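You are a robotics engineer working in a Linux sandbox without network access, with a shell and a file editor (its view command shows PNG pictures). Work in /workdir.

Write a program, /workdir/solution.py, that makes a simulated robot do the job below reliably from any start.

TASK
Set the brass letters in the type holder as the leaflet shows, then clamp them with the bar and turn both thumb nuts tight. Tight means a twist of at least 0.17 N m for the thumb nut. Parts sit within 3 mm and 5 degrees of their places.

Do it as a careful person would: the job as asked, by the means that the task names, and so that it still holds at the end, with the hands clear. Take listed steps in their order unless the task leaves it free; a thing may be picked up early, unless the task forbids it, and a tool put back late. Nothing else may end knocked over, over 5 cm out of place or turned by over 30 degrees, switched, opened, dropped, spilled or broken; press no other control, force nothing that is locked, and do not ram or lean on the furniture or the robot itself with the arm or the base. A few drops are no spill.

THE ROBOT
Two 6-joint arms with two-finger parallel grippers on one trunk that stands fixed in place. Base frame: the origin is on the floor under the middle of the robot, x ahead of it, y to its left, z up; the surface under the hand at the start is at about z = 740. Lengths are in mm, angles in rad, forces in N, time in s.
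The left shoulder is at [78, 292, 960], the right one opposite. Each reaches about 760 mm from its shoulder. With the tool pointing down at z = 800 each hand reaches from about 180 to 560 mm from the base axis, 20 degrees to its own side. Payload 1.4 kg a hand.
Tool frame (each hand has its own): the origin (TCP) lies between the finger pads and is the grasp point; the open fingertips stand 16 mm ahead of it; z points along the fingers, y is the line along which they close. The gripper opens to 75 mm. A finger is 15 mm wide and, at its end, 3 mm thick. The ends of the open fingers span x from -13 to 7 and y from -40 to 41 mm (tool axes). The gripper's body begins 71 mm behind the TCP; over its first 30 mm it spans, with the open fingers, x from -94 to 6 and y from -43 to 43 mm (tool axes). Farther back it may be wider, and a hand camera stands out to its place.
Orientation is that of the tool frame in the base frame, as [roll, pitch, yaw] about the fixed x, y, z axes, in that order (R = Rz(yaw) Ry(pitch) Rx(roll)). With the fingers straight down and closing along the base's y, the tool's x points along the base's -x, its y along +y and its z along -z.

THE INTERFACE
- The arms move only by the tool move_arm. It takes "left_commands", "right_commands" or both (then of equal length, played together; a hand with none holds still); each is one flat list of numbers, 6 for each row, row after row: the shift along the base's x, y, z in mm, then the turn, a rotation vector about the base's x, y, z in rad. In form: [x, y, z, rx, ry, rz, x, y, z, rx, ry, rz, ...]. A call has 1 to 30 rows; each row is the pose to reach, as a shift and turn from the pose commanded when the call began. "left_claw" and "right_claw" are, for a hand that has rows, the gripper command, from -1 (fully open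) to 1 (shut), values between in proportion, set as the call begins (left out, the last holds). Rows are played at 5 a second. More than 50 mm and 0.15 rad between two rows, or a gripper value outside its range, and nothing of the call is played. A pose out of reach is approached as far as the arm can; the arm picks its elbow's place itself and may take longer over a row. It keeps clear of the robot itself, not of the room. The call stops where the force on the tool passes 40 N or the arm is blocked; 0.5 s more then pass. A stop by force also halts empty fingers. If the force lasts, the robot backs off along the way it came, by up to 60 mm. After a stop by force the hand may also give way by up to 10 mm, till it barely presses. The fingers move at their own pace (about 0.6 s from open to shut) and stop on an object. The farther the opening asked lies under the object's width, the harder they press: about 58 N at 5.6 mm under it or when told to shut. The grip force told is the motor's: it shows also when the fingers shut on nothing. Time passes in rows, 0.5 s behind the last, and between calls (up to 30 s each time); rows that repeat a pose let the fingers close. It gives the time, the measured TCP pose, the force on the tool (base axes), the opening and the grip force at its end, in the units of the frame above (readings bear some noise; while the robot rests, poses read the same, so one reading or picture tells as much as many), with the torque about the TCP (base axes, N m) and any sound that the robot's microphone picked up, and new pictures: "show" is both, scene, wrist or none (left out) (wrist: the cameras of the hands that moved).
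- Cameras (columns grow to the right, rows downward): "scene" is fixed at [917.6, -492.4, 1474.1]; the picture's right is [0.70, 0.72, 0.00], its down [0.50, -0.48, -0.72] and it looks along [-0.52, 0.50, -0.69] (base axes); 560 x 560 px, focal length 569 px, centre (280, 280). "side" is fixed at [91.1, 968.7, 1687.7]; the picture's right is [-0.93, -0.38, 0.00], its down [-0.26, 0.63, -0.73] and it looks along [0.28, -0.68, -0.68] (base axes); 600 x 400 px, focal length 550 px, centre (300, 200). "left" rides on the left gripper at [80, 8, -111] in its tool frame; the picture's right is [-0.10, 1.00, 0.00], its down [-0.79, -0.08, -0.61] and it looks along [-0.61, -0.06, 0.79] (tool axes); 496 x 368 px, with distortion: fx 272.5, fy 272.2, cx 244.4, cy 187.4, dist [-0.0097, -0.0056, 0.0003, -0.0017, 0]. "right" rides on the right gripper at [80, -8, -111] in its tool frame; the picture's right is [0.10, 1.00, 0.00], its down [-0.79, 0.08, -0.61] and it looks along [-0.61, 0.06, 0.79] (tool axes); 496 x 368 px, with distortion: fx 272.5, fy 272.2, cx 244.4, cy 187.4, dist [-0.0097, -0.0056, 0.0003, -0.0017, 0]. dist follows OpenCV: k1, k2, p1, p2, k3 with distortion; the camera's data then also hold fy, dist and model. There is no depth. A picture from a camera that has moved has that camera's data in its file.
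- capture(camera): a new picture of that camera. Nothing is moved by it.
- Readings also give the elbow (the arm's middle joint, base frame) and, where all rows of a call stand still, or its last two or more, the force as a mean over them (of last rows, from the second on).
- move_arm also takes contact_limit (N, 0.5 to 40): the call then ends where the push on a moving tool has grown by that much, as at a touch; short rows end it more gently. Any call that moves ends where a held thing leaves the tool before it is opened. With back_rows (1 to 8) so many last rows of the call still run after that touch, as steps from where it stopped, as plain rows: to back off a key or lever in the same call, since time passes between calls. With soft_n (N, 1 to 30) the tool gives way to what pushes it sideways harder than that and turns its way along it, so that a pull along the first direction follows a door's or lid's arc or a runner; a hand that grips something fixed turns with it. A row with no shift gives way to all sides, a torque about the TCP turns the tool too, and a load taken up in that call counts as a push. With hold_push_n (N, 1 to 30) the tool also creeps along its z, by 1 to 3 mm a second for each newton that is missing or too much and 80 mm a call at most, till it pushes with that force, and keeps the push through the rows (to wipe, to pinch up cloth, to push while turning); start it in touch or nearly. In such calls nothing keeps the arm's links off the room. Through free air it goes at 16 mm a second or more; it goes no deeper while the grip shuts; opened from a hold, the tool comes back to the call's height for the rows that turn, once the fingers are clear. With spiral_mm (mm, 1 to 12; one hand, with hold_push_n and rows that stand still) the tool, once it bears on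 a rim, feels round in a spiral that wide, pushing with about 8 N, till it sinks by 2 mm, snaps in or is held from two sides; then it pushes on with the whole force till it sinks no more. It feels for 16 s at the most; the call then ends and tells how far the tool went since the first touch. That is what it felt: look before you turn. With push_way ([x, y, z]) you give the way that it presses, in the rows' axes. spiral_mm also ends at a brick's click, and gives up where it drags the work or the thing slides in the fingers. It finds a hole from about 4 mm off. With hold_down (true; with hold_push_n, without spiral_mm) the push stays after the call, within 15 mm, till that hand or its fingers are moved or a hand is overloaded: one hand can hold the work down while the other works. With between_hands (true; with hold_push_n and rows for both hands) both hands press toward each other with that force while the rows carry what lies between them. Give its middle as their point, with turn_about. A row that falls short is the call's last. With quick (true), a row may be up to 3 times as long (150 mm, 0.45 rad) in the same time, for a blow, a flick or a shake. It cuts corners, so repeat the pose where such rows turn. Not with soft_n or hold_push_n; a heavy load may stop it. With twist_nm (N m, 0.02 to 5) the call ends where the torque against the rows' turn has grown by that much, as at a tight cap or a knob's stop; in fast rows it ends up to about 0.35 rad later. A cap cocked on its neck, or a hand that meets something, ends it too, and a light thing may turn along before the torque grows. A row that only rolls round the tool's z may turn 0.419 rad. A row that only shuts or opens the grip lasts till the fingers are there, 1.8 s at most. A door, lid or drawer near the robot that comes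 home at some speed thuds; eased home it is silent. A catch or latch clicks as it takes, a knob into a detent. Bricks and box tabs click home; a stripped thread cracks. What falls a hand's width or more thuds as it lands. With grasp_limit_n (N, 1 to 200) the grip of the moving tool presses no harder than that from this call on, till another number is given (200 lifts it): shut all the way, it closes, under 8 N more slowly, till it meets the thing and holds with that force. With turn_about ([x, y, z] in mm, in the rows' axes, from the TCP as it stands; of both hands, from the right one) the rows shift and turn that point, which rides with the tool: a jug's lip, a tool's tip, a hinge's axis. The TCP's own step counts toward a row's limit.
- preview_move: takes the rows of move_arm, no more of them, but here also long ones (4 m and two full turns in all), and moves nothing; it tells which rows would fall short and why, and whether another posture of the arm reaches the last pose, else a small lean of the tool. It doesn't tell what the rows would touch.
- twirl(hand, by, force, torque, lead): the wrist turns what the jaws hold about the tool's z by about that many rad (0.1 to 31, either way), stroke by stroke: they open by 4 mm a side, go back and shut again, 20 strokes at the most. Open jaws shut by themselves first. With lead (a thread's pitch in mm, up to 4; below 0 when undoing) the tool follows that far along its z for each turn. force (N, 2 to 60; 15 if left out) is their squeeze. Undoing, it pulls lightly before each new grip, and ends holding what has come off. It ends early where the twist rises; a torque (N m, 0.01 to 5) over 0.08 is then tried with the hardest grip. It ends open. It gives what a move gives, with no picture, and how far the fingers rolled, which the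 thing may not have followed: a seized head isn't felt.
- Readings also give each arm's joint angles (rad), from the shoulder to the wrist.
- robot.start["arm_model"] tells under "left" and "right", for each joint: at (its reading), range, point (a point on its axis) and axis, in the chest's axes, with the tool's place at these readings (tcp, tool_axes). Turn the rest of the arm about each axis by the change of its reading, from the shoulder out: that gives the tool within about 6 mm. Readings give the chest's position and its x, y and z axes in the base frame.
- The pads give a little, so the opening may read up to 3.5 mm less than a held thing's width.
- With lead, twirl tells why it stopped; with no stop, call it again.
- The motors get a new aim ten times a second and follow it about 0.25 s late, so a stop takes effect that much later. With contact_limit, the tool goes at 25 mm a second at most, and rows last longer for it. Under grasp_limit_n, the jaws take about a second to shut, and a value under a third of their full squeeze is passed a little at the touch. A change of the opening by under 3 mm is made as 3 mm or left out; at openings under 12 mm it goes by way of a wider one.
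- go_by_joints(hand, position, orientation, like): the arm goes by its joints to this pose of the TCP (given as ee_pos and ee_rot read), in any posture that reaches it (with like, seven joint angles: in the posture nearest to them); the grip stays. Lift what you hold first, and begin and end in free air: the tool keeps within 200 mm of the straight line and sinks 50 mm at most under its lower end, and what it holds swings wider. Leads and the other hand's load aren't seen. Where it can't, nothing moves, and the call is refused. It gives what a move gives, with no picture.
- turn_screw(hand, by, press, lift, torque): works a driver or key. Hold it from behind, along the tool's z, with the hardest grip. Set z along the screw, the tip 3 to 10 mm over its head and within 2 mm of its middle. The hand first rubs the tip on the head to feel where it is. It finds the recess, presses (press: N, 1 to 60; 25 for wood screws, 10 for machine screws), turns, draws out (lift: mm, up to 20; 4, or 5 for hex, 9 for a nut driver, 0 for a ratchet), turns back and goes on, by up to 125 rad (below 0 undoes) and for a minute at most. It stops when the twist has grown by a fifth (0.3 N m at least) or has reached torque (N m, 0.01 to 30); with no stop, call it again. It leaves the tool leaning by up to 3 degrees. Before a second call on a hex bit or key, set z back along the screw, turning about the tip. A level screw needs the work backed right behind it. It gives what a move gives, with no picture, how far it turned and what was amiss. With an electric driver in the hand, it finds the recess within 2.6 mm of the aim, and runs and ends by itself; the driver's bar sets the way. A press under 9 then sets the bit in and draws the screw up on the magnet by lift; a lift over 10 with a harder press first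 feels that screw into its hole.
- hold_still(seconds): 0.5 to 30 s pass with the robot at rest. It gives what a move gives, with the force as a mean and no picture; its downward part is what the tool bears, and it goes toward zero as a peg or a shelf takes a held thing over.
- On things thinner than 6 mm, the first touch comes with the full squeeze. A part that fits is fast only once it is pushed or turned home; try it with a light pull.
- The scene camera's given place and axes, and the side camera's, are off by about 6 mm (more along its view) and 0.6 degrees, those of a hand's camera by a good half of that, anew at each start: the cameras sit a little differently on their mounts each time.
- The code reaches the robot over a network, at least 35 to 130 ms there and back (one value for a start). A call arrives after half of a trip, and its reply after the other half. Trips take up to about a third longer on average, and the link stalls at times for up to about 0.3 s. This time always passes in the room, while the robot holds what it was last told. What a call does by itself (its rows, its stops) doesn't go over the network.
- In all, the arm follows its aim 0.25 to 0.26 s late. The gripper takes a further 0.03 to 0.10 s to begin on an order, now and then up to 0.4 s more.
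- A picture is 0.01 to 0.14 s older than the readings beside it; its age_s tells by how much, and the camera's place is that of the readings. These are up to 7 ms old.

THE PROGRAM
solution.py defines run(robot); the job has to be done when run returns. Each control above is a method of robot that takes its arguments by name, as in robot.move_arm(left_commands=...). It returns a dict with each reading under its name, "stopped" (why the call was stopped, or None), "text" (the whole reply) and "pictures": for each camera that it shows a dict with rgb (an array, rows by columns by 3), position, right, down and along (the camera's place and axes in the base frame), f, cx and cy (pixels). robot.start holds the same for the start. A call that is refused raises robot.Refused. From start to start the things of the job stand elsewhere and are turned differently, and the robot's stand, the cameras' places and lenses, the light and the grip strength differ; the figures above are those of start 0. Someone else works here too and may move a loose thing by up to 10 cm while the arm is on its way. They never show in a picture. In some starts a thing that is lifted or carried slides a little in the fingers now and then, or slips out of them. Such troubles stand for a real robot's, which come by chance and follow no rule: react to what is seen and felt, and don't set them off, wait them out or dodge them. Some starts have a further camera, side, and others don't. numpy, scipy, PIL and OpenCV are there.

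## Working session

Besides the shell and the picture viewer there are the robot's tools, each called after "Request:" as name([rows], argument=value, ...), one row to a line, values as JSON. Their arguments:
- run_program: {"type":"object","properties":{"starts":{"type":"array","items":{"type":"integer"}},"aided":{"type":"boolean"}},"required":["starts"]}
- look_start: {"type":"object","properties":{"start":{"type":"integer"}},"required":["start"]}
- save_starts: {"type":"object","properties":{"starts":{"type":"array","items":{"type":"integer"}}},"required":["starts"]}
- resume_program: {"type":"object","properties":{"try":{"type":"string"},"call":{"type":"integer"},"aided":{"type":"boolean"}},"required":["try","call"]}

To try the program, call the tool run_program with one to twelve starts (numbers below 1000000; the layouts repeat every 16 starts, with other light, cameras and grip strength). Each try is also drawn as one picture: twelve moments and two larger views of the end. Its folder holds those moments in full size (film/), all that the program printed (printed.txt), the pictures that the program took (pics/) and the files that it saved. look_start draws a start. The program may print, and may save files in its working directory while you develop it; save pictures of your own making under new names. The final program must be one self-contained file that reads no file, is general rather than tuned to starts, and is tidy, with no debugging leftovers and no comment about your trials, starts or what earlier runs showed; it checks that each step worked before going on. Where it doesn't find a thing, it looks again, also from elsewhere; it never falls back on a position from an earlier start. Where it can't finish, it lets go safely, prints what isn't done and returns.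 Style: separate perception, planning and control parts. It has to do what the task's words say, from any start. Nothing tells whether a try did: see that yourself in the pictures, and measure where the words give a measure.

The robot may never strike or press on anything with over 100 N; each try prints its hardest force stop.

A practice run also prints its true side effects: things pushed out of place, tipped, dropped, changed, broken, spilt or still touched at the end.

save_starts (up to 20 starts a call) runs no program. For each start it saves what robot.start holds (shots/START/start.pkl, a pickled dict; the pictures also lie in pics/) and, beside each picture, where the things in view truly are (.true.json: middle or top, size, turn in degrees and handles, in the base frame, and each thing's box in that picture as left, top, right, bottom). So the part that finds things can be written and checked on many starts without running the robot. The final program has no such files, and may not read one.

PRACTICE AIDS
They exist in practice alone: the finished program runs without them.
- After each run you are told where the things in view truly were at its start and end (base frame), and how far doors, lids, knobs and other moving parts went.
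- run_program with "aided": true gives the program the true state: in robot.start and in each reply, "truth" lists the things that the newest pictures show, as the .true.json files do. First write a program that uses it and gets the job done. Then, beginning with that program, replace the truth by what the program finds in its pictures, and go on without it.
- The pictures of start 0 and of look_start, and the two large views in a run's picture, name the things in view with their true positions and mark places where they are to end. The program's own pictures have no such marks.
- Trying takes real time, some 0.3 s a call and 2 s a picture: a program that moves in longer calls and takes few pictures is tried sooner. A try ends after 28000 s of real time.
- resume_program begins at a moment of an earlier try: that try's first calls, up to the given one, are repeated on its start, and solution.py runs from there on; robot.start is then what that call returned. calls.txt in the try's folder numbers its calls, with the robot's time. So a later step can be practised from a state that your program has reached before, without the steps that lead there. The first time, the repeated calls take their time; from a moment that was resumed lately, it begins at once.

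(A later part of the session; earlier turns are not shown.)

View /tmp/a.png

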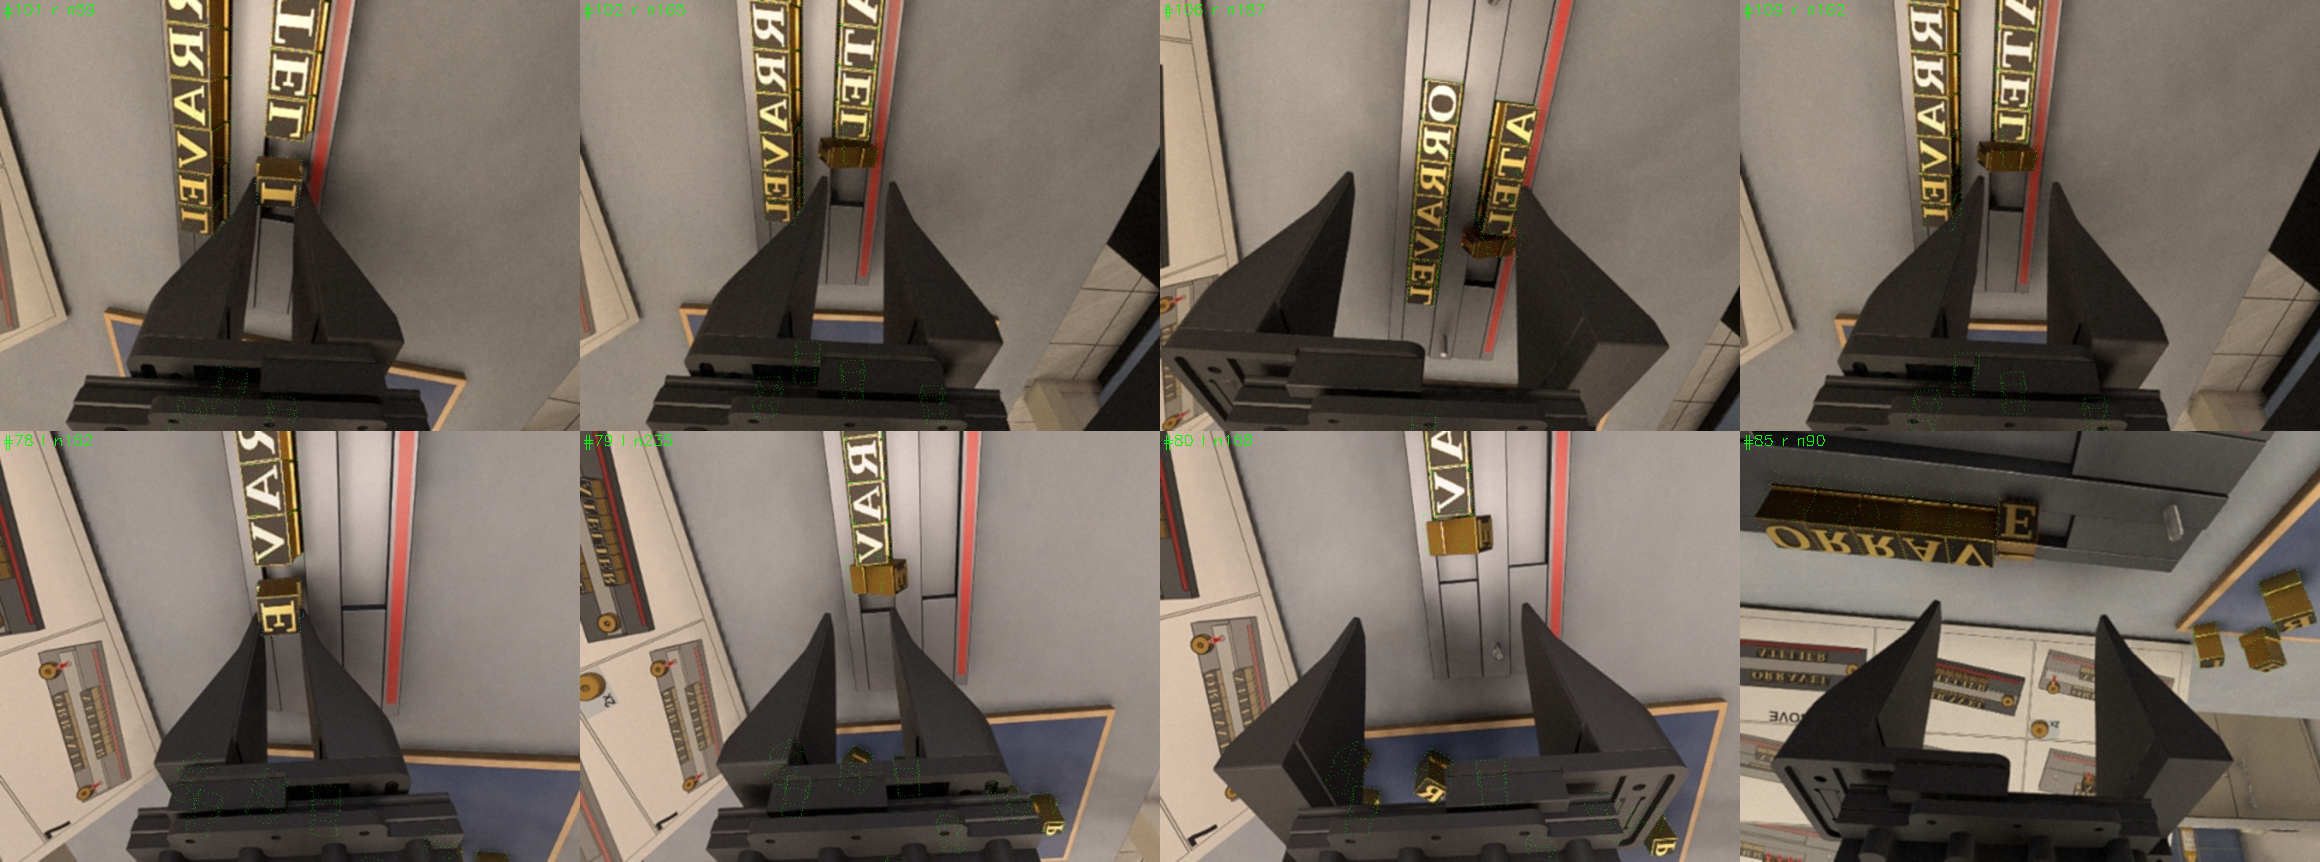

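```bash
cd /workdir && wc -l src/*.py && cat build.sh && diff -r src /tmp/src_028 && echo same
```

```text
   156 src/10_base.py
   111 src/20_kit.py
   125 src/25_shape.py
   369 src/30_view.py
   253 src/35_fit.py
   430 src/45_world.py
    83 src/50_space.py
    49 src/55_route.py
   327 src/60_grasp.py
   192 src/70_hand.py
   170 src/80_skills.py
   253 src/85_work.py
   260 src/90_job.py
  2778 total
#!/bin/bash
# build.sh [experiment.py]  -> solution.py
cd /workdir; cat src/[1-9]*.py $@ > solution.py; python - <<'P'
import runpy,ast,builtins
g=runpy.run_path('solution.py');t=ast.parse(open('solution.py').read())
stored={n.id for n in ast.walk(t) if isinstance(n,ast.Name) and isinstance(n.ctx,ast.Store)}|{a.arg for a in ast.walk(t) if isinstance(a,ast.arg)}|{n.name for n in ast.walk(t) if isinstance(n,(ast.FunctionDef,ast.ExceptHandler))}
print('built; undefined:',{n.id for n in ast.walk(t) if isinstance(n,ast.Name)}-stored-set(g)-set(dir(builtins)))
P
same
```

```bash
cd /workdir && cat src/90_job.py
```

```text
# ======================================================================================
# The job
# ======================================================================================


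class Job(Worker):
    """Decides from the state of the table what to do next, till all is done."""

    PARTS = 19  # sixteen blocks, the bar and two nuts
    PATIENCE = 60  # steps that may pass without progress

    def __init__(self, robot):
        super().__init__(robot)
        self.places = [slot_places(*row) for row in ROWS]
        self.rows = [[] for _ in ROWS]  # the blocks that stand in their places
        self.nuts = [None, None]  # the nuts on the studs
        self.untightened = [0, 1, 0]  # the first nut is tried again once the second has drawn the bar down
        self.proofed = self.upset = False
        self.spots, self.searched = [], 0

    def loose(self, kind):
        return [thing for thing in self.world.things if thing.kind == kind and thing.read and not thing.done]

    def make(self, move):
        self.pick(move)
        self.put(self.hands[move.side], move.target)

    def clear(self, thing):
        """Take one step toward having a part read and standing free."""
        if not thing.read and thing.looks < 3:
            return self.inspect(thing)
        move = plan_away(self.world, thing)
        if move:
            return self.make(move)
        self.make_room(thing)

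    def make_room(self, thing):
        """Move away a neighbour that keeps the fingers from a part. If that is no help, take the part anyhow."""
        thing.barred = []
        others = [other for other in self.world.things if other is not thing and not other.done
                  and other.kind not in ("bar", *SPARES) and norm(other.middle - thing.middle) < 70]
        for other in sorted(others, key=lambda other: norm(other.middle - thing.middle)):
            if not other.read and other.looks < 3:
                return self.inspect(other)
            move = plan_away(self.world, other)
            if move:
                return self.make(move)
        if thing.looks < 2 or thing.kind in ("bar", "lump"):
            return self.inspect(thing)
        ground = max(self.world.grounds(thing.middle + 15 * way)[-1] for way in (X, -X, Y, -Y))
        thing.kind, thing.pose = "lump", resting("lump", RESTS[0], thing.middle, ground)
        thing.read, thing.sure, thing.looks = False, False, 3
        self.clear(thing)

    def search(self):
        """Look at the next stretch of the table, beginning where a part last went missing."""
        if self.world.lost is not None or not self.spots:
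            centre = self.world.holder[:3, 3] if self.world.lost is None else self.world.lost
            self.spots, self.searched, self.world.lost = plan_search(self.world, centre), 0, None
        self.searched += 1
        self.peek(self.spots.pop(0), 280)

    def seek(self):
        """Take one step toward finding a part that is needed and not known."""
        things = sorted(self.world.things, key=lambda thing: thing.looks)
        unread = [thing for thing in things if not thing.read]
        unsure = [thing for thing in things if thing.kind in WIDTHS and not thing.sure and thing.looks < 2]
        if unread and unread[0].looks < 3:
            self.inspect(unread[0])
        elif len(things) < self.PARTS and (self.world.lost is not None or self.searched < 6):
            self.search()
        elif unread:
            self.clear(unread[self.mishaps % len(unread)])
        elif unsure:
            self.inspect(unsure[0])
        else:
            self.search()

    def set_letter(self, row, places):
        letter, place = places[len(row)]
        blocks = self.loose(letter)
        strays = [thing for thing in self.world.things if not thing.done and self.world.on_holder(thing)]
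        moves = [plan_letter(self.world, block, place) for block in blocks if not strays or strays == [block]]
        move = min(filter(None, moves), key=lambda move: move.cost, default=None)
        if move and move.last:
            self.pick(move)
            self.seat(self.hands[move.side], move.target, len(row) == len(places) - 1)
            if self.confirm(self.hands[move.side], letter, move.target):
                move.thing.pose, move.thing.done, move.thing.looks = move.target, True, 0
                row.append(move.thing)
                self.world.doubt = False
        elif move:
            self.make(move)
        elif strays:
            self.clear(max(strays, key=lambda thing: thing.middle[1] + 3 * thing.middle[2] - 8 * thing.looks))
        elif blocks:
            self.clear(blocks[0])
        else:
            self.seek()

    def confirm(self, hand, letter, place):
        """Whether a letter stands at its place, as seen from where the hand is or else from above."""
        if self.world.stands(self.look(hand, False), letter, place):
            return True
        view = self.peek(carry(place, TYPE_HEIGHT * Z), 170)
        return bool(view and self.world.stands(view, letter, place))

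    def proofread(self):
        """Read both rows anew. From a letter that is not as it should be, the rest of its row counts as loose."""
        view = self.peek(carry(self.world.holder, TYPE_HEIGHT * Z), 200)
        for row in self.rows:
            for count, block in enumerate(row):
                if not (view and self.world.stands(view, block.kind, block.pose)
                        or self.confirm(self.nearest_hands(block.middle)[0], block.kind, block.pose)):
                    for other in row[count:]:
                        other.done = False
                    del row[count:]
                    self.peek(block.middle, 170)
                    break
        self.world.doubt = False

    @property
    def bar(self):
        return next((thing for thing in self.world.things if thing.kind == "bar"), None)

    def seek_bar(self):
        """Look for the bar, first where it was last seen, then all over the table."""
        centre = self.calibration.fixture(2)[:3, 3] if self.world.lost is None else self.world.lost
        views, self.world.lost = [], None
        for spot in plan_search(self.world, centre):
            views += filter(None, [self.peek(spot, 350)])
            if views and self.world.find_bar(views[-3:]):
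                return

    def view_bar(self, bar):
        """Look at each end of the bar from two sides. Tells whether both were found."""
        across, ends, pairs = bar.pose[:3, 0] * np.copysign(1, bar.pose[0, 0]), carry(bar.pose, STUDS), [[], []]
        for end in sorted((0, 1), key=lambda end: self.nearest_hands(ends[end])[0].side not in self.out):
            pairs[end] += filter(None, [self.peek(ends[end], 170, aslant * across - Z, observe=False) for aslant in (0, 0.65)])
        return self.world.locate_bar(bar, pairs)

    def set_bar(self):
        world, bar = self.world, self.bar
        if not bar:
            return self.seek_bar()
        if not self.view_bar(bar):
            world.things.remove(bar)
            world.lost = bar.middle
            return None
        offsets = world.holes(bar) - STUDS - BAR_SEAT * Z
        if (abs(offsets) > (8, 45, 26)).any():
            move = plan_bar(world, bar)
            if not move:
                return self.make_room(bar)
            self.pick(move)
            return self.lay_bar(self.hands[move.side], move.target)
        ends = np.flatnonzero(norm(offsets) > 4)
        moves = [(move, end) for end in ends for move in [plan_bar_end(world, bar, end)] if move]
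        if moves:  # an end that has fallen short of its stud comes first
            self.lower_bar_end(*min(moves, key=lambda entry: entry[0].cost + offsets[entry[1], 2] / 4))
        elif not len(ends):
            bar.pose, bar.done = world.holder @ pose(BAR_SEAT * Z), True

    def view_nut(self, end):
        """The height of the nut on a stud, as seen from aside; None if there is none."""
        view = self.peek(carry(self.world.holder, STUDS[end] + THREAD_TOP * Z), 170, (0.5, 0, -1))
        return view and self.world.nut_height(view, end)

    def note_nut(self, end, height):
        """Take note of what sits on a stud: a nut at this height, or nothing."""
        world = self.world
        world.things = [thing for thing in world.things if world.stud_under(thing) != end]
        self.nuts[end] = height and Thing("nut", world.holder @ pose(STUDS[end] + height * Z), True, done=True)
        world.things += filter(None, [self.nuts[end]])

    def set_nut(self, end):
        if any(self.world.stud_under(thing) == end for thing in self.world.things):
            height = self.view_nut(end)
            if height:
                return self.note_nut(end, height)
        nuts = self.loose("nut")
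        plans = [plan for plan in (plan_nut(self.world, nut, end) for nut in nuts if nut.upright) if plan[0]]
        move, stroke = min(plans, key=lambda plan: plan[0].cost, default=(None, None))
        if move and move.last:
            self.pick(move)
            self.start_nut(self.hands[move.side], stroke, move.grasp)
            self.note_nut(end, THREAD_TOP)
        elif move:
            self.make(move)
        elif nuts:
            self.clear(nuts[self.mishaps % len(nuts)])
        else:
            self.seek()

    def tighten(self, end):
        nut = self.nuts[end]
        stroke = min(sum(plan_strokes(self.world, end, [nut]), []), key=lambda stroke: stroke.cost)
        height, torque = self.run_down(stroke, end)
        height = height or self.view_nut(end)
        self.note_nut(end, height)
        if not height:
            self.world.lost = nut.middle
        elif torque >= self.TIGHT and height < CLAMPED + 2.5:
            self.untightened.pop(0)

    def advance(self):
        """Do the next thing that needs doing."""
        unset = [(row, places) for row, places in zip(self.rows, self.places) if len(row) < len(places)]
        covered = self.bar and self.world.on_holder(self.bar) and not unset
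        if not self.surveyed:
            self.survey()
        elif not covered and (self.world.doubt or not (unset or self.proofed)):
            self.proofread()
            self.proofed = not unset
        elif unset:
            self.proofed = False
            self.set_letter(*unset[0])
        elif not (self.bar and self.bar.done):
            self.set_bar()
        elif self.nuts[self.untightened[0]]:
            self.tighten(self.untightened[0])
        else:
            self.set_nut(self.untightened[0])

    def undone(self):
        """What is still to be done, in words."""
        steps = [f"setting {word[len(row):]} of {word}" for row, (word, *_) in zip(self.rows, ROWS) if len(row) < len(word)]
        steps += [] if self.bar and self.bar.done else ["laying the bar"]
        return steps + [f"tightening the {('right', 'left')[end]} nut" for end in sorted(set(self.untightened))]

    def attempt(self, step):
        """Take a step, after clearing up from a mishap in the one before. Tells whether it went through."""
        try:
            if self.upset:
                self.recover()
            self.upset = False
            step()
        except Exception as trouble:  # whatever it was, things are looked at anew
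            print(f"Trying again: {trouble}.")
            self.upset, self.mishaps = True, self.mishaps + 1
        return not self.upset

    def withdraw(self):
        for side in sorted(self.out):
            self.park(self.hands[side])

    def run(self):
        best, idle = 0, 0
        while self.undone() and idle < self.PATIENCE:
            self.attempt(self.advance)
            progress = sum(thing.done for thing in self.world.things) + 3 - len(self.untightened)
            best, idle = (progress, 0) if progress > best else (best, idle + 1)
        if not any(self.attempt(self.withdraw) for _ in range(4)):
            for hand in self.hands.values():
                hand.grip(OPEN)
        print("Not done: " + "; ".join(self.undone()) + "." if self.undone() else "The type is set and clamped.")


def run(robot):
    Job(robot).run()
```

```bash
cd /workdir && cat src/70_hand.py src/80_skills.py
```

```text
# ======================================================================================
# Control: one arm with soft, sticking joints
# ======================================================================================


class Interrupted(Exception):
    """A step did not go as meant; the job looks at things anew."""


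class Hand:
    """Moves one arm along joint paths, making up for its friction, and takes its pictures."""

    STIFFNESS = np.array([80.0, 80, 80, 10, 10, 10])  # N m / rad
    SAG = np.array([0, -0.17, -0.18, 0, 0, 0]) * DEG
    SWAY = np.array([1, 1, -1, 1, 1, 1])

    def __init__(self, robot, side, chain, calibration):
        self.robot, self.side, self.chain, self.calibration = robot, side, chain, calibration
        self.read(robot.start)
        self.aim = chain.tool(self.q)  # the pose last commanded, as far as it is known
        self.aim_known = False
        self.stickiness = np.ones(6)
        self.lash = np.zeros(6)
        self.bias = np.eye(4)  # from the calibrated pose to the one last seen; good nearby only
        self.held, self.hold, self.width = None, np.eye(4), 0.0  # a part, its pose in the tool, its width

    def read(self, reply):
        get = lambda name: np.array(reply[f"{self.side}_{name}"], float)
        self.q = self.chain.joints(pose(get("ee_pos"), Rotation.from_euler("xyz", get("ee_rot")).as_rotvec()))
        self.opening = float(get("opening"))
        self.reply = reply

    @property
    def tool(self):
        return self.bias @ self.calibration.tool(self.side, self.q, self.lash)

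    def joints(self, tool):
        return self.calibration.joints(self.side, inv(self.bias) @ tool)

    def can_take(self, tools):
        return bool((self.chain.slack(self.joints(tools)) > 0.025).all())

    def balls(self, opening=None):
        """The hand and what it holds."""
        balls = hand_points(max(self.opening, opening or 0))
        if self.held is None:
            return balls
        points = carry(self.hold, SHAPES[self.held.kind].points[::5])
        return np.vstack([balls, np.c_[points, np.zeros(len(points))]])

    def friction(self, q):
        """How far each joint trails its command before it moves."""
        usual = np.broadcast_to([0.42, 0.25, 0.85, 0.78, 0.9, 0.7], np.shape(q)).copy()
        usual[..., 1] += 0.112 * abs(self.chain.mechanics(q)[2][..., 1])
        return usual * DEG * self.stickiness

    def lean(self, q, force=(0, 0, 0), torque=(0, 0, 0)):
        """How far the command must lie from q to bear the load and exert this force and torque."""
        load = WEIGHTS.get(self.held.kind, 0.9) if self.held else 0.0
        wrench = np.r_[(np.asarray(force, float) + load * Z) / 1000, torque]
        return self.SAG + wrench @ self.chain.mechanics(q)[1] / self.STIFFNESS

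    def _rows(self, tools):
        rows, last = gap(tools, self.aim), 0 * Z
        for row in rows:  # a turn goes on beyond half a circle without a jump
            last = row[3:] = min(row[3:], row[3:] - 2 * np.pi * unit(row[3:]), key=lambda turn: norm(turn - last))
        return [float(value) for value in rows.ravel()]

    def reaches(self, path):
        """Whether the robot would follow this joint path without meeting itself."""
        some = np.linspace(0, len(path) - 1, min(len(path), 30)).round().astype(int)
        try:
            reply = self.robot.preview_move(**{f"{self.side}_commands": self._rows(self.chain.tool(path[some]))})
        except self.robot.Refused:
            return False
        return "every row is in reach" in reply["text"]

    def play(self, commands, opening=None, **options):
        """Command these joint angles, one a row."""
        commands = np.clip(commands, self.chain.limits[:, 0] + 0.003, self.chain.limits[:, 1] - 0.003)
        tools, last = [], self.aim
        for tool in self.chain.tool(commands):
            step = gap(tool, last)
            count = int(max(norm(step[:3]) / 48, norm(step[3:]) / 0.145)) + 1
            tools += [nudge(last, step * (k + 1) / count) for k in range(count)]
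            last = tool
        if opening is not None:
            options[f"{self.side}_claw"] = float(np.clip(1 - 2 * opening / OPEN, -1, 1))
        for part in np.array_split(np.array(tools), (len(tools) + 29) // 30):
            self.read(self.robot.move_arm(**{f"{self.side}_commands": self._rows(part)}, **options))
            self.aim = part[-1]
            trouble = self.reply["stopped"] or next((text for text in ("out of reach", "short") if text in self.reply["text"]), None)
            if trouble:
                self.aim, self.aim_known = self.chain.tool(self.q + self.SAG), False
                raise Interrupted(f"the {self.side} arm stopped: {trouble}")

    def glide(self, path, opening=None, force=(0, 0, 0), free=True):
        """Follow a joint path, a point a row, leading each joint by its friction."""
        path = np.asarray(path)
        steps = np.diff(np.vstack([self.q, path]), axis=0)
        ahead = steps + np.vstack([steps[1:], 0 * steps[:1]])
        way = np.clip(ahead / (0.12 * DEG), -1, 1)
        commands = path + self.lean(path[-1], force)
        led = commands + 0.85 * way * self.friction(path)
        self.play([*led, led[-1], led[-1], commands[-1]], opening)
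        self.lash = np.where(abs(way[-1]) == 1, way[-1], self.lash)
        if free and self.aim_known and len(path) > 2:
            steady = (abs(way[-3:].sum(0)) == 3) & (abs(steps[-3:].sum(0)) > 1.5 * DEG)
            behind = (path[-1] - self.q) * way[-1] / self.friction(self.q)
            self.stickiness = np.clip(self.stickiness + 0.15 * steady * np.clip(behind, -0.5, 0.5), 0.65, 1.5)

    def shaken(self, q, rows, high=1.55, low=0.7, joints=1.0):
        """Commands that rock the joints about q, ever less, so that friction lets them find it."""
        swing = np.linspace(high, low, rows) * (-1.0) ** (np.arange(rows) // 2)
        return [*(q + swing[:, None] * self.SWAY * joints * self.friction(q)), q]

    def settle(self, q, rows=12, free=True):
        """Come to rest at q, from nearby."""
        self.play(self.shaken(q + self.lean(q), rows))
        self.lash = np.zeros(6)
        if free:
            error = gap(self.chain.tool(self.q), self.chain.tool(q))
            self.aim = nudge(self.aim, error * (0.25 if self.aim_known else 1.0))

    def find_aim(self):
        """Learn, in free air, which pose the arm is commanded to."""
        while not self.aim_known:
            q = self.q
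            self.settle(q, 20)
            self.aim_known = abs(self.q - q).max() < 0.6 * DEG

    def line(self, goals, step=12.0):
        """Joint path of straight moves through true tool poses."""
        start, tools = self.tool, []
        for goal in np.reshape(goals, (-1, 4, 4)):
            whole = gap(goal, start)
            count = int(max(norm(whole[:3]) / step, norm(whole[3:]) * 250 / step)) + 1
            tools.append(nudge(start, np.outer(np.arange(1, count + 1) / count, whole)))
            start = goal
        if not self.can_take(np.concatenate(tools)):
            raise Interrupted(f"the {self.side} arm does not reach that far")
        return self.joints(np.concatenate(tools))

    def go(self, goals, step=12.0, force=(0, 0, 0), free=True):
        self.glide(self.line(goals, step), force=force, free=free)

    def rise(self, shift, load=0 * Z, free=True):
        """Go up by a shift; where the arm is too short for that, it swings back from the shoulder."""
        path = [self.q]
        for q in self.joints(shifted(self.tool, np.outer(np.arange(1, 5) / 4, shift))):
            path.append(q if self.chain.slack(q) > 0.025 else path[-1] - shift[2] / 1800 * np.eye(6)[1])
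        self.glide(path[1:], force=load, free=free)

    def retreat(self):
        self.rise(gap(standoff(self.tool), self.tool)[:3])

    def is_caught(self, load=0 * Z):
        """Pull upward lightly. Tells whether the hand stays where it is."""
        low = self.tool
        self.rise(9 * Z, load, False)
        return gap(self.tool, low)[2] < 3

    def arrive(self, goal, within):
        """Go to a pose in free air and come to rest close to it."""
        self.go(goal)
        for rows in (8, 14):
            error = gap(goal, self.tool)
            if norm(error[:3]) + 20 * norm(error[3:]) > within:
                self.settle(self.joints(goal), rows)

    def press(self, goal, force, rows=8, high=1.3):
        """Bear on what is in the way at a pose, with a force, shaking off the joints' friction."""
        q = self.line(goal)[-1]
        self.play(self.shaken(q + self.lean(q, force), rows, high))

    def twist(self):
        """The torque with which what the hand holds resists a clockwise turn."""
        return self.reply[f"{self.side}_ft_torque"][2]

    def relax(self):
        """Stop bearing on anything."""
        self.play([self.q + self.lean(self.q)] * 2)

    def grip(self, opening, force=200.0, rows=2):
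        """Open or shut the fingers while the arm holds still."""
        self.read(self.robot.move_arm(**{f"{self.side}_commands": [0.0] * 6 * rows, "grasp_limit_n": force,
                                         f"{self.side}_claw": float(np.clip(1 - 2 * opening / OPEN, -1, 1))}))

    def picture(self):
        return self.robot.capture(camera=self.side)["pictures"][self.side]


# ======================================================================================
# Control: going about and looking
# ======================================================================================


class Scout:
    """Moves the hands about the table, one at a time, and looks at things with them."""

    def __init__(self, robot):
        self.robot = robot
        self.world = World(robot.start)
        self.calibration = self.world.calibration
        self.hands = {side: Hand(robot, side, self.world.chains[side], self.calibration) for side in SIDES}
        self.out = set(SIDES)  # hands that are not parked
        self.surveyed, self.mishaps = False, 0

    def travel(self, hand, goals, opening=None):
        """Go to the first of these joint goals that has a clear route. Tells whether one had."""
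        if len(goals):
            for side in self.out - {hand.side}:
                self.park(self.hands[side])
            self.out.add(hand.side)
        return self._move(hand, goals, opening)

    def _move(self, hand, goals, opening=None):
        space, balls = self.world.space(), hand.balls(opening)
        for goal in goals[:12]:
            routes = plan_route(self.calibration, hand.side, space, balls, hand.q, goal)
            for path, _ in zip(routes, range(4)):
                if hand.reaches(path):
                    hand.bias = np.eye(4)
                    hand.glide(path, opening)
                    hand.find_aim()
                    return True
        return False

    def travel_to(self, hand, tool, opening=None):
        goal = self.calibration.joints(hand.side, tool)
        if not (hand.chain.slack(goal) > 0.025 and self.travel(hand, [goal], opening)):
            raise Interrupted(f"the {hand.side} arm finds no way there")

    def park(self, hand):
        outward = np.sign(hand.chain.base[1])
        rests = [pointing_down((290, y * outward, 960), turn * outward) for y, turn in ((420, 0.4), (480, 0.7))]
        if not self._move(hand, hand.chain.joints(np.array(rests)), OPEN):
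            raise Interrupted(f"the {hand.side} arm finds no way to its rest")
        self.out.discard(hand.side)

    def look(self, hand, observe=True):
        """Take a picture, and learn from it where the hand, what it holds and the things round it are."""
        view, held = View(hand.picture(), hand.side, hand.opening), hand.held
        covers = self.world.pieces() + (pieces_of(held.kind, hand.tool @ hand.hold) if held else [])
        view.support = self.calibration.locate(view, hand.q, hand.lash, covers)
        hand.bias = view.tool @ inv(self.calibration.tool(hand.side, hand.q, hand.lash))
        if held:
            held.pose = view.tool @ hand.hold
            view.held = self.world.find_held(view, held)
            if view.held:
                held.pose, hand.hold = view.held.pose, inv(view.tool) @ view.held.pose
            view.hidden |= view.paint(pieces_of(held.kind, held.pose), 4 if view.held else 16)
        if observe:
            self.world.observe(view)
        return view

    def look_at(self, hand, target, distance, sight=-Z, yaw=None, observe=True):
        """Go where the camera sees a point and take a picture; None if this hand cannot."""
        goals = plan_vantage(self.calibration, hand.side, self.world.space(), hand.balls(OPEN), hand.q,
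                             np.asarray(target, float), distance, unit(np.asarray(sight, float)), yaw)
        return self.look(hand, observe) if self.travel(hand, goals, OPEN) else None

    def nearest_hands(self, point):
        return sorted(self.hands.values(), key=lambda hand: norm(hand.chain.base - point) - 60 * (hand.side in self.out))

    def peek(self, point, distance, sight=-Z, observe=True):
        """Look at a point with whichever hand can."""
        views = (self.look_at(hand, point, distance + more, sight, None, observe)
                 for more in (0, 60) for hand in self.nearest_hands(point))
        return next(filter(None, views), None)

    def inspect(self, thing):
        """Have one more close look at a thing whose face is unread: from above, or at one of its ends."""
        thing.looks += 1
        normal = thing.pose[:3, 2] * (1, 1, 0)
        if norm(normal) < 0.5:
            normal = carry(spin(Z, 2.1 * thing.looks), -X) * (thing.looks > 1)
        elif thing.looks % 2 == 0:
            normal = -normal
        self.peek(thing.middle, 170, -normal - 0.9 * Z)

    def survey(self):
        """Calibrate both hands, find the fixtures and go over the trays."""
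        for side in SIDES[::-1]:
            self.learn_fingers(self.hands[side], self.find_holder(self.hands[side]))
        self.calibration.anchor()
        for side in SIDES:
            views = self.scan_tray(self.hands[side])
            if side == "right":
                self.world.find_bar(views)
            for view in views[::-1]:
                self.world.observe(view)
            for _ in range(3):
                for thing in [thing for thing in self.world.things if not thing.read]:
                    if thing in self.world.things and not thing.read and thing.looks < 3:
                        self.inspect(thing)
        self.surveyed = True

    def find_holder(self, hand):
        """Find the holder by its red stripe, and calibrate this hand on it."""
        calibration, outward = self.calibration, np.sign(hand.chain.base[1])
        places = [np.array([x, y, TABLE]) for y in (-50, 150, -250) for x in (440, 540, 340)]
        place = self.world.holder[:3, 3] if calibration.known[0] else places.pop(0)
        middle = (STRIPE[0] + STRIPE[1]) / 2
        for attempt in range(14):
            sight = unit(np.array([0.45, -(0.25, 0.1, 0.4)[attempt % 3] * outward, -1]))
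            goals = plan_vantage(calibration, hand.side, self.world.space(), hand.balls(), hand.q,
                                 place - (10 + 15 * (attempt % 2)) * X, 370, sight, 0.0)
            stripe = None
            if self.travel(hand, goals):
                view = View(hand.picture(), hand.side, hand.opening)
                calibration.foresee(view, hand.q, hand.lash)
                stripe = find_stripe(view)
            if stripe is None:
                place = places[attempt % len(places)]
                continue
            ends = view.on_level(stripe[0], TABLE + RAIL)
            yaw = heading(ends[1] - ends[0]) - np.pi / 2
            place = carry(pose(ends.mean(0), yaw * Z), (-middle, 0, -RAIL))
            if stripe[1]:
                if not any(calibration.records.values()):
                    calibration.add_fixture(0, [*place[:2], yaw])
                hint = np.array([[middle, -STRIPE[2], RAIL], [middle, STRIPE[2], RAIL]]), stripe[0]
                if calibration.locate(view, hand.q, hand.lash, hint=hint) > 150:
                    break
        else:
            raise Interrupted("the type holder was not found")
        views = [view]
        for y, distance, sight, yaw in ((0, 300, (0.5, -0.3, -1), 0), (20, 270, (0.2, -0.6, -1), -45),
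                                        (0, 220, (0.1, -0.5, -1), -90), (70, 240, (0.5, -0.1, -1), -60),
                                        (60, 220, (0.6, -0.2, -1), 25), (90, 260, (0.3, 0, -1), -10)):
            views.append(self.look_at(hand, carry(self.world.holder, (0, y * outward, RAIL)), distance,
                                      np.multiply(sight, (1, outward, 1)), yaw * outward * DEG, False))
        return [view for view in views if view]

    def scan_tray(self, hand):
        """Pictures that cover the tray on this hand's side and the table round it."""
        calibration, outward = self.calibration, np.sign(hand.chain.base[1])
        index, views = 1 + SIDES.index(hand.side), []
        aside = lambda points: carry(inv(self.world.holder), points)[..., 1] * outward > HOLDER_HALF[1]
        for x, y, yaw in ((-30, 290, 0), (-100, 290, 20), (40, 290, -20), (-30, 400, 0), (-30, 220, 0)):
            if calibration.known[index]:
                break
            views.append(self.look_at(hand, carry(self.world.holder, (x, y * outward, 0)), 400, -Z, yaw * outward * DEG, False))
            found, share = find_patch([view for view in views if view], is_blue, np.array(FELT_HALF), FELT, 4.0, aside)
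            if share > 0.6:
                calibration.add_fixture(index, found)
                views[-1] = self.look(hand, False)
        if not calibration.known[index]:
            raise Interrupted(f"the {hand.side} tray was not found")
        for x, y in ((-150, -90), (-150, 90), (-20, 100), (120, 90), (120, -90), (-20, -90)):
            target = carry(calibration.fixture(index), (x, y * outward, 20))
            views.append(self.look_at(hand, target, 270, -Z, 0.0, False))
        return [view for view in views if view]

    def learn_fingers(self, hand, views):
        """The fingers stay dark while the background changes: fit the camera to their outline."""
        blend = copy(views[0])
        blend.rgb = np.percentile([view.rgb for view in views], 75, axis=0).astype(np.float32)
        return self.calibration.fit_fingers(blend)
```

```bash
cd /workdir && cat src/85_work.py
```

```text
# ======================================================================================
# Control: handling the parts
# ======================================================================================


class Worker(Scout):
    """Takes parts up and sets them down. A held part is not among the world's things."""

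    BAR_GRIP, NUT_GRIP = 30.0, 20.0
    TIGHT = 0.26  # N m beyond the arm's own friction; 0.17 is asked for

    def take_hold(self, move, force=200.0):
        hand, thing, kind = self.hands[move.side], move.thing, move.thing.kind
        planned = thing.pose
        thing.barred.append((move.side, move.grasp))
        self.travel_to(hand, standoff(planned @ move.grasp), move.width + move.play)
        view = self.look(hand, thing.read)
        change = gap(thing.pose, planned)
        if thing not in self.world.things or thing.kind != kind or norm(change[:3]) > 9 or norm(change[3:]) > 12 * DEG:
            thing.barred.pop()
            raise Interrupted(f"the {kind} is not as it was")
        place = self.world.pinpoint(view, thing)
        goal = place @ move.grasp
        if self.world.space([thing]).room(thing.pose @ move.grasp, move.width + move.play) < -1.5:
            raise Interrupted(f"something is in the way at the {kind}")
        above = nudge(goal, 0.55 * gap(standoff(goal), goal))
        if not hand.reaches(hand.line([above, goal])):
            raise Interrupted(f"the {move.side} arm cannot get at the {kind}")
        hand.arrive(above, 3.0)
        hand.go(goal, 7.0)
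        if norm(gap(goal, hand.tool)[:3]) > 2.5:
            hand.press(goal, 0 * Z, 6)
        offset = gap(inv(hand.tool) @ place, inv(move.grasp)) * (1, 0, 1, 0, 1, 0)
        hand.grip(0, force)
        if not thing.read:
            thing.looks = 0
        if not (-3.5 < hand.opening - move.width < 1.5 if thing.read else hand.opening > 6):
            raise Interrupted(f"the {move.side} hand did not get hold of the {kind}")
        hand.held, hand.hold, hand.width = thing, nudge(inv(move.grasp), offset), hand.opening + 0.8
        self.world.things.remove(thing)
        return hand

    def pick(self, move):
        hand = self.take_hold(move)
        move.thing.barred = []
        if self.world.stud_under(move.thing) is not None and hand.is_caught():
            self.let_go(hand)
            raise Interrupted(f"the {move.thing.kind} is fast on a stud")
        hand.retreat()

    def let_go(self, hand, bearing=True):
        thing = hand.held
        thing.pose, hand.held = hand.tool @ hand.hold, None
        thing.grain, thing.views, thing.looks = 9.0, [], 0
        self.world.things.append(thing)
        if bearing:
            hand.relax()
        hand.grip(hand.width + 9)
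        hand.retreat()

    def bring(self, hand, target):
        """Carry the held part over a pose, and see how it sits in the fingers."""
        self.travel_to(hand, standoff(target @ inv(hand.hold)))
        return self.look(hand)

    def put(self, hand, target):
        """Set the held part down on a level top."""
        thing = hand.held
        self.bring(hand, target)
        goal = target @ inv(hand.hold)
        if self.world.space().room(goal, hand.width + 9) < -1.5 or self.world.crowded(target, thing.kind):
            raise Interrupted("the place to put it down is not free")
        hand.go(shifted(goal, 8 * Z))
        hand.go(shifted(goal, (-2.5 if thing.read else -6.0) * Z), 4.0, free=False)
        self.let_go(hand)
        thing.pose = self.world.settled(thing)
        self.look(hand)

    def seat(self, hand, goal, last):
        """Set the held block in its slot, one edge of its foot first, and slide it up to its neighbour.

        The last block of a row has no room to spare, so it goes down along its neighbour's side.
        """
        world, kind, depth = self.world, hand.held.kind, RAIL - FLOOR
        axes, outward = world.holder[:3, :3], np.sign(carry(inv(world.holder), goal[:3, 3])[0])
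        at = lambda *offset: in_slot(world, goal, *offset) @ inv(hand.hold)
        inside = lambda: gap(hand.tool @ hand.hold, goal)[2] < 0.6 * depth
        y, away, along = (0.0, 3, axes @ (0, -2.5, 0)) if last else (8.5, 0, 0 * Z)
        self.bring(hand, in_slot(world, goal, 2, 10, 0, SLOT_TILT, away))
        world.doubt = True
        for x in (2.5, 1.5, 3.5):
            hand.arrive(at(x, 10, depth + 8, SLOT_TILT, away), 1.5)
            self.look(hand, False)
            if last:
                hand.go(at(x, 0, depth + 6, SLOT_TILT, away), 3.0, 1.6 * along, False)
                hand.press(at(x, 0, depth + 6, SLOT_TILT, away), along)
            hand.go(at(x, y, depth - 1.5, SLOT_TILT, away), 3.0, along, False)
            hand.go([at(-2, y, depth - 2.5, SLOT_TILT, away), at(-1.5, y, 0.5, 2, away / 2)], 2.5,
                    along + axes @ (-0.5, 0, -0.5), False)
            for push in (1.5, 3.0, 4.5):
                if not inside():
                    hand.press(at(-2, y, 2, SLOT_TILT - 2, away), 0.7 * along + axes @ (-push, 0, -0.5), 12, 1.55)
            if inside():
                break
            hand.relax()
            hand.go(shifted(hand.tool, 8 * Z), 4.0, free=False)
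        else:
            raise Interrupted(f"the {kind} does not go into its slot")
        hand.go(at(0, -1, 1), 3.0, axes @ (0, -3, 0), False)
        hand.press(at(0, 0, 0), axes @ (1.5 * outward, -3, -2))
        self.let_go(hand)

    def lay_bar(self, hand, goal):
        """Bring the held bar over the studs and let it go just above them."""
        self.bring(hand, goal)
        hand.arrive(shifted(goal @ inv(hand.hold), 9 * Z), 2.0)
        self.look(hand, False)
        hand.arrive(goal @ inv(hand.hold), 1.0)
        self.let_go(hand, False)

    def feel(self, hand, at, hole, load=0 * Z):
        """Feel a hole of the held part onto a stud, by landing on its tip and sliding about. Tells whether it sank on.

        at gives the tool's pose for a shift of the hole from the tip; load is the part's weight that others bear.
        """
        tip, groping = carry(at(0 * Z) @ hand.hold, hole), Groping()
        shift = lambda: carry(hand.tool @ hand.hold, hole) - tip
        for _ in range(6):
            aim = groping.landing()
            hand.go([at(shift() * (1, 1, 0) + (aim[2] + 4) * Z), at(aim + 4 * Z)], 3.0, load, False)
            hand.go(at(aim - Z), 2.0, load - Z, False)
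            hand.press(at(aim - 4 * Z), load - 1.5 * Z, 10, 1.55)
            groping.strays.append((shift() - aim) * (1, 1, 0))
            if groping.sank(shift(), shift()):
                return True
            for _ in range(3):
                start = shift()
                aim = groping.sweep(start)
                hand.press(at(aim - 4 * Z), load - Z + 0.6 * unit((aim - start) * (1, 1, 0)), 10, 1.55)
                if groping.sank(start, shift()):
                    return True
            if hand.is_caught(load):  # it had sunk on from the first, and the thread has taken it
                return True
        return False

    def lower_bar_end(self, move, end):
        """Take one end of the bar that lies on the studs, feel its hole onto the stud and bring it down."""
        tips = carry(self.world.holder, STUDS + STUD_TOP * Z)
        far = carry(self.world.holder, STUDS[1 - end] + self.world.holes(move.thing)[1 - end, 2] * Z)
        hand, load = self.take_hold(move, self.BAR_GRIP), -WEIGHTS["bar"] / 2 * Z
        at = lambda shift: bar_between(tips[end] + shift, far) @ inv(hand.hold)
        if self.feel(hand, at, STUDS[end], load):
            hand.go(at((BAR_SEAT - STUD_TOP) * Z), 3.0, load - 2 * Z, False)
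            hand.press(at((BAR_SEAT - STUD_TOP) * Z), load - 4 * Z, 12, 1.55)
        self.let_go(hand)

    def pinch_nut(self, hand, force):
        hand.grip(0, force)
        if abs(hand.opening - 2 * NUT_RADIUS) > 3.5:
            raise Interrupted("the nut is not between the fingers")

    def turn(self, hand, stroke, height):
        """One clockwise stroke, with a grip that slips before the thread is harmed."""
        self.pinch_nut(hand, self.NUT_GRIP)
        turned = np.linspace(0, stroke.angle, int(stroke.angle / 0.135) + 2)[1:]
        hand.glide(hand.joints(stroke.tool(height - PITCH * turned / 2 / np.pi, turned)), force=-1.5 * Z, free=False)

    def pull_tight(self, hand, stroke, height):
        """Turn the nut on in small steps with the hardest grip till it resists enough. Gives the torque that it took.

        The first steps are made with open fingers, and tell how much of the reading is the arm's own.
        """
        def step(turned):
            hand.glide(hand.joints(stroke.tool(height, np.array([turned]))), free=False)
            return hand.twist()

        turned, torque, most = 10 * DEG, 0.0, 0.0
        idle = np.mean([step(share * turned) for share in (0.4, 0.7, 1.0)])
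        self.pinch_nut(hand, 200.0)
        while most < self.TIGHT and turned < stroke.angle:
            turned += (5.0 if torque < 0.1 else 2.5) * DEG
            torque = step(turned) - idle
            most = max(most, torque)
        return most

    def start_nut(self, hand, stroke, grasp):
        """Feel the held nut onto its stud and give it the first turn."""
        goal = stroke.tool(STUD_TOP) @ inv(grasp)
        at = lambda shift: shifted(goal, shift) @ inv(hand.hold)
        self.bring(hand, goal)
        for _ in range(2):
            hand.arrive(at(7 * Z), 2.0)
            if not self.look(hand, False).held and hand.opening < NUT_RADIUS:
                raise Interrupted("the nut is no longer between the fingers")
            if self.feel(hand, at, 0 * Z):
                break
        else:
            raise Interrupted("the nut does not go onto its stud")
        felt = hand.tool @ hand.hold  # the touch tells better than the pictures how deep it sits in the fingers
        hand.hold = inv(hand.tool) @ shifted(felt, (TABLE + THREAD_TOP - felt[2, 3]) * Z)
        hand.press(at((THREAD_TOP - STUD_TOP) * Z), -2 * Z, 8)
        self.turn(hand, replace(stroke, pinch=stroke.pinch @ inv(grasp) @ inv(hand.hold)), THREAD_TOP)
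        self.let_go(hand)

    def run_down(self, stroke, end):
        """Turn the nut on a stud by a few strokes, and tight if it gets home. Gives its height and the torque it took."""
        hand, wide = self.hands[stroke.side], 2 * NUT_RADIUS + 11
        self.travel_to(hand, standoff(stroke.tool(THREAD_TOP)), wide)
        height = self.world.nut_height(self.look(hand, False), end)
        if height is None:
            return None, 0.0
        height, lead, torque = np.clip(height, CLAMPED, STUD_TOP), PITCH * stroke.angle / 2 / np.pi, 0.0
        needed, most = int((height - CLAMPED + 0.6) / lead), int(7 * np.pi / stroke.angle)
        hand.arrive(stroke.tool(height + 16), 2.0)
        hand.go(stroke.tool(height), 5.0)
        for count in range(min(needed, most)):
            self.turn(hand, stroke, height)
            height = max(height - lead, CLAMPED)
            hand.relax()
            hand.grip(wide)
            if count + 1 < most or needed <= most:
                hand.glide(hand.joints(stroke.tool(height, np.linspace(stroke.angle, 0, int(stroke.angle / 0.135) + 2)[1:])))
        if needed <= most:
            torque = self.pull_tight(hand, stroke, height)
            hand.relax()
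            hand.grip(wide)
        hand.retreat()
        return self.world.nut_height(self.look(hand, False), end), torque

    def recover(self):
        """After a mishap: get clear of things, put down what is still held, and see where it went."""
        for hand in [self.hands[side] for side in self.out]:
            if hand.held:
                hand.grip(0, rows=4)
                if hand.opening < max(hand.width - 9, 6):
                    self.world.lost, hand.held = carry(hand.tool, hand.hold[:3, 3]), None
            if hand.held:
                hand.held.pose = hand.tool @ hand.hold
                if self.world.stud_under(hand.held) is not None and hand.is_caught():
                    self.let_go(hand)
            if not hand.held:
                hand.grip(min(max(hand.opening, hand.width) + 9, OPEN))
            if self.world.space().clearance(hand.tool, hand.balls()) < 14 and hand.tool[2, 3] < CRUISE + 40:
                hand.retreat()
            hand.find_aim()
            self.look(hand, self.surveyed)
            if hand.held:
                targets = plan_aside(self.world, hand.side, hand.held, hand.hold, hand.width)
                if not targets:
                    raise Interrupted(f"there is no place to put the {hand.held.kind} down")
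                self.put(hand, targets[self.mishaps % len(targets)])
```

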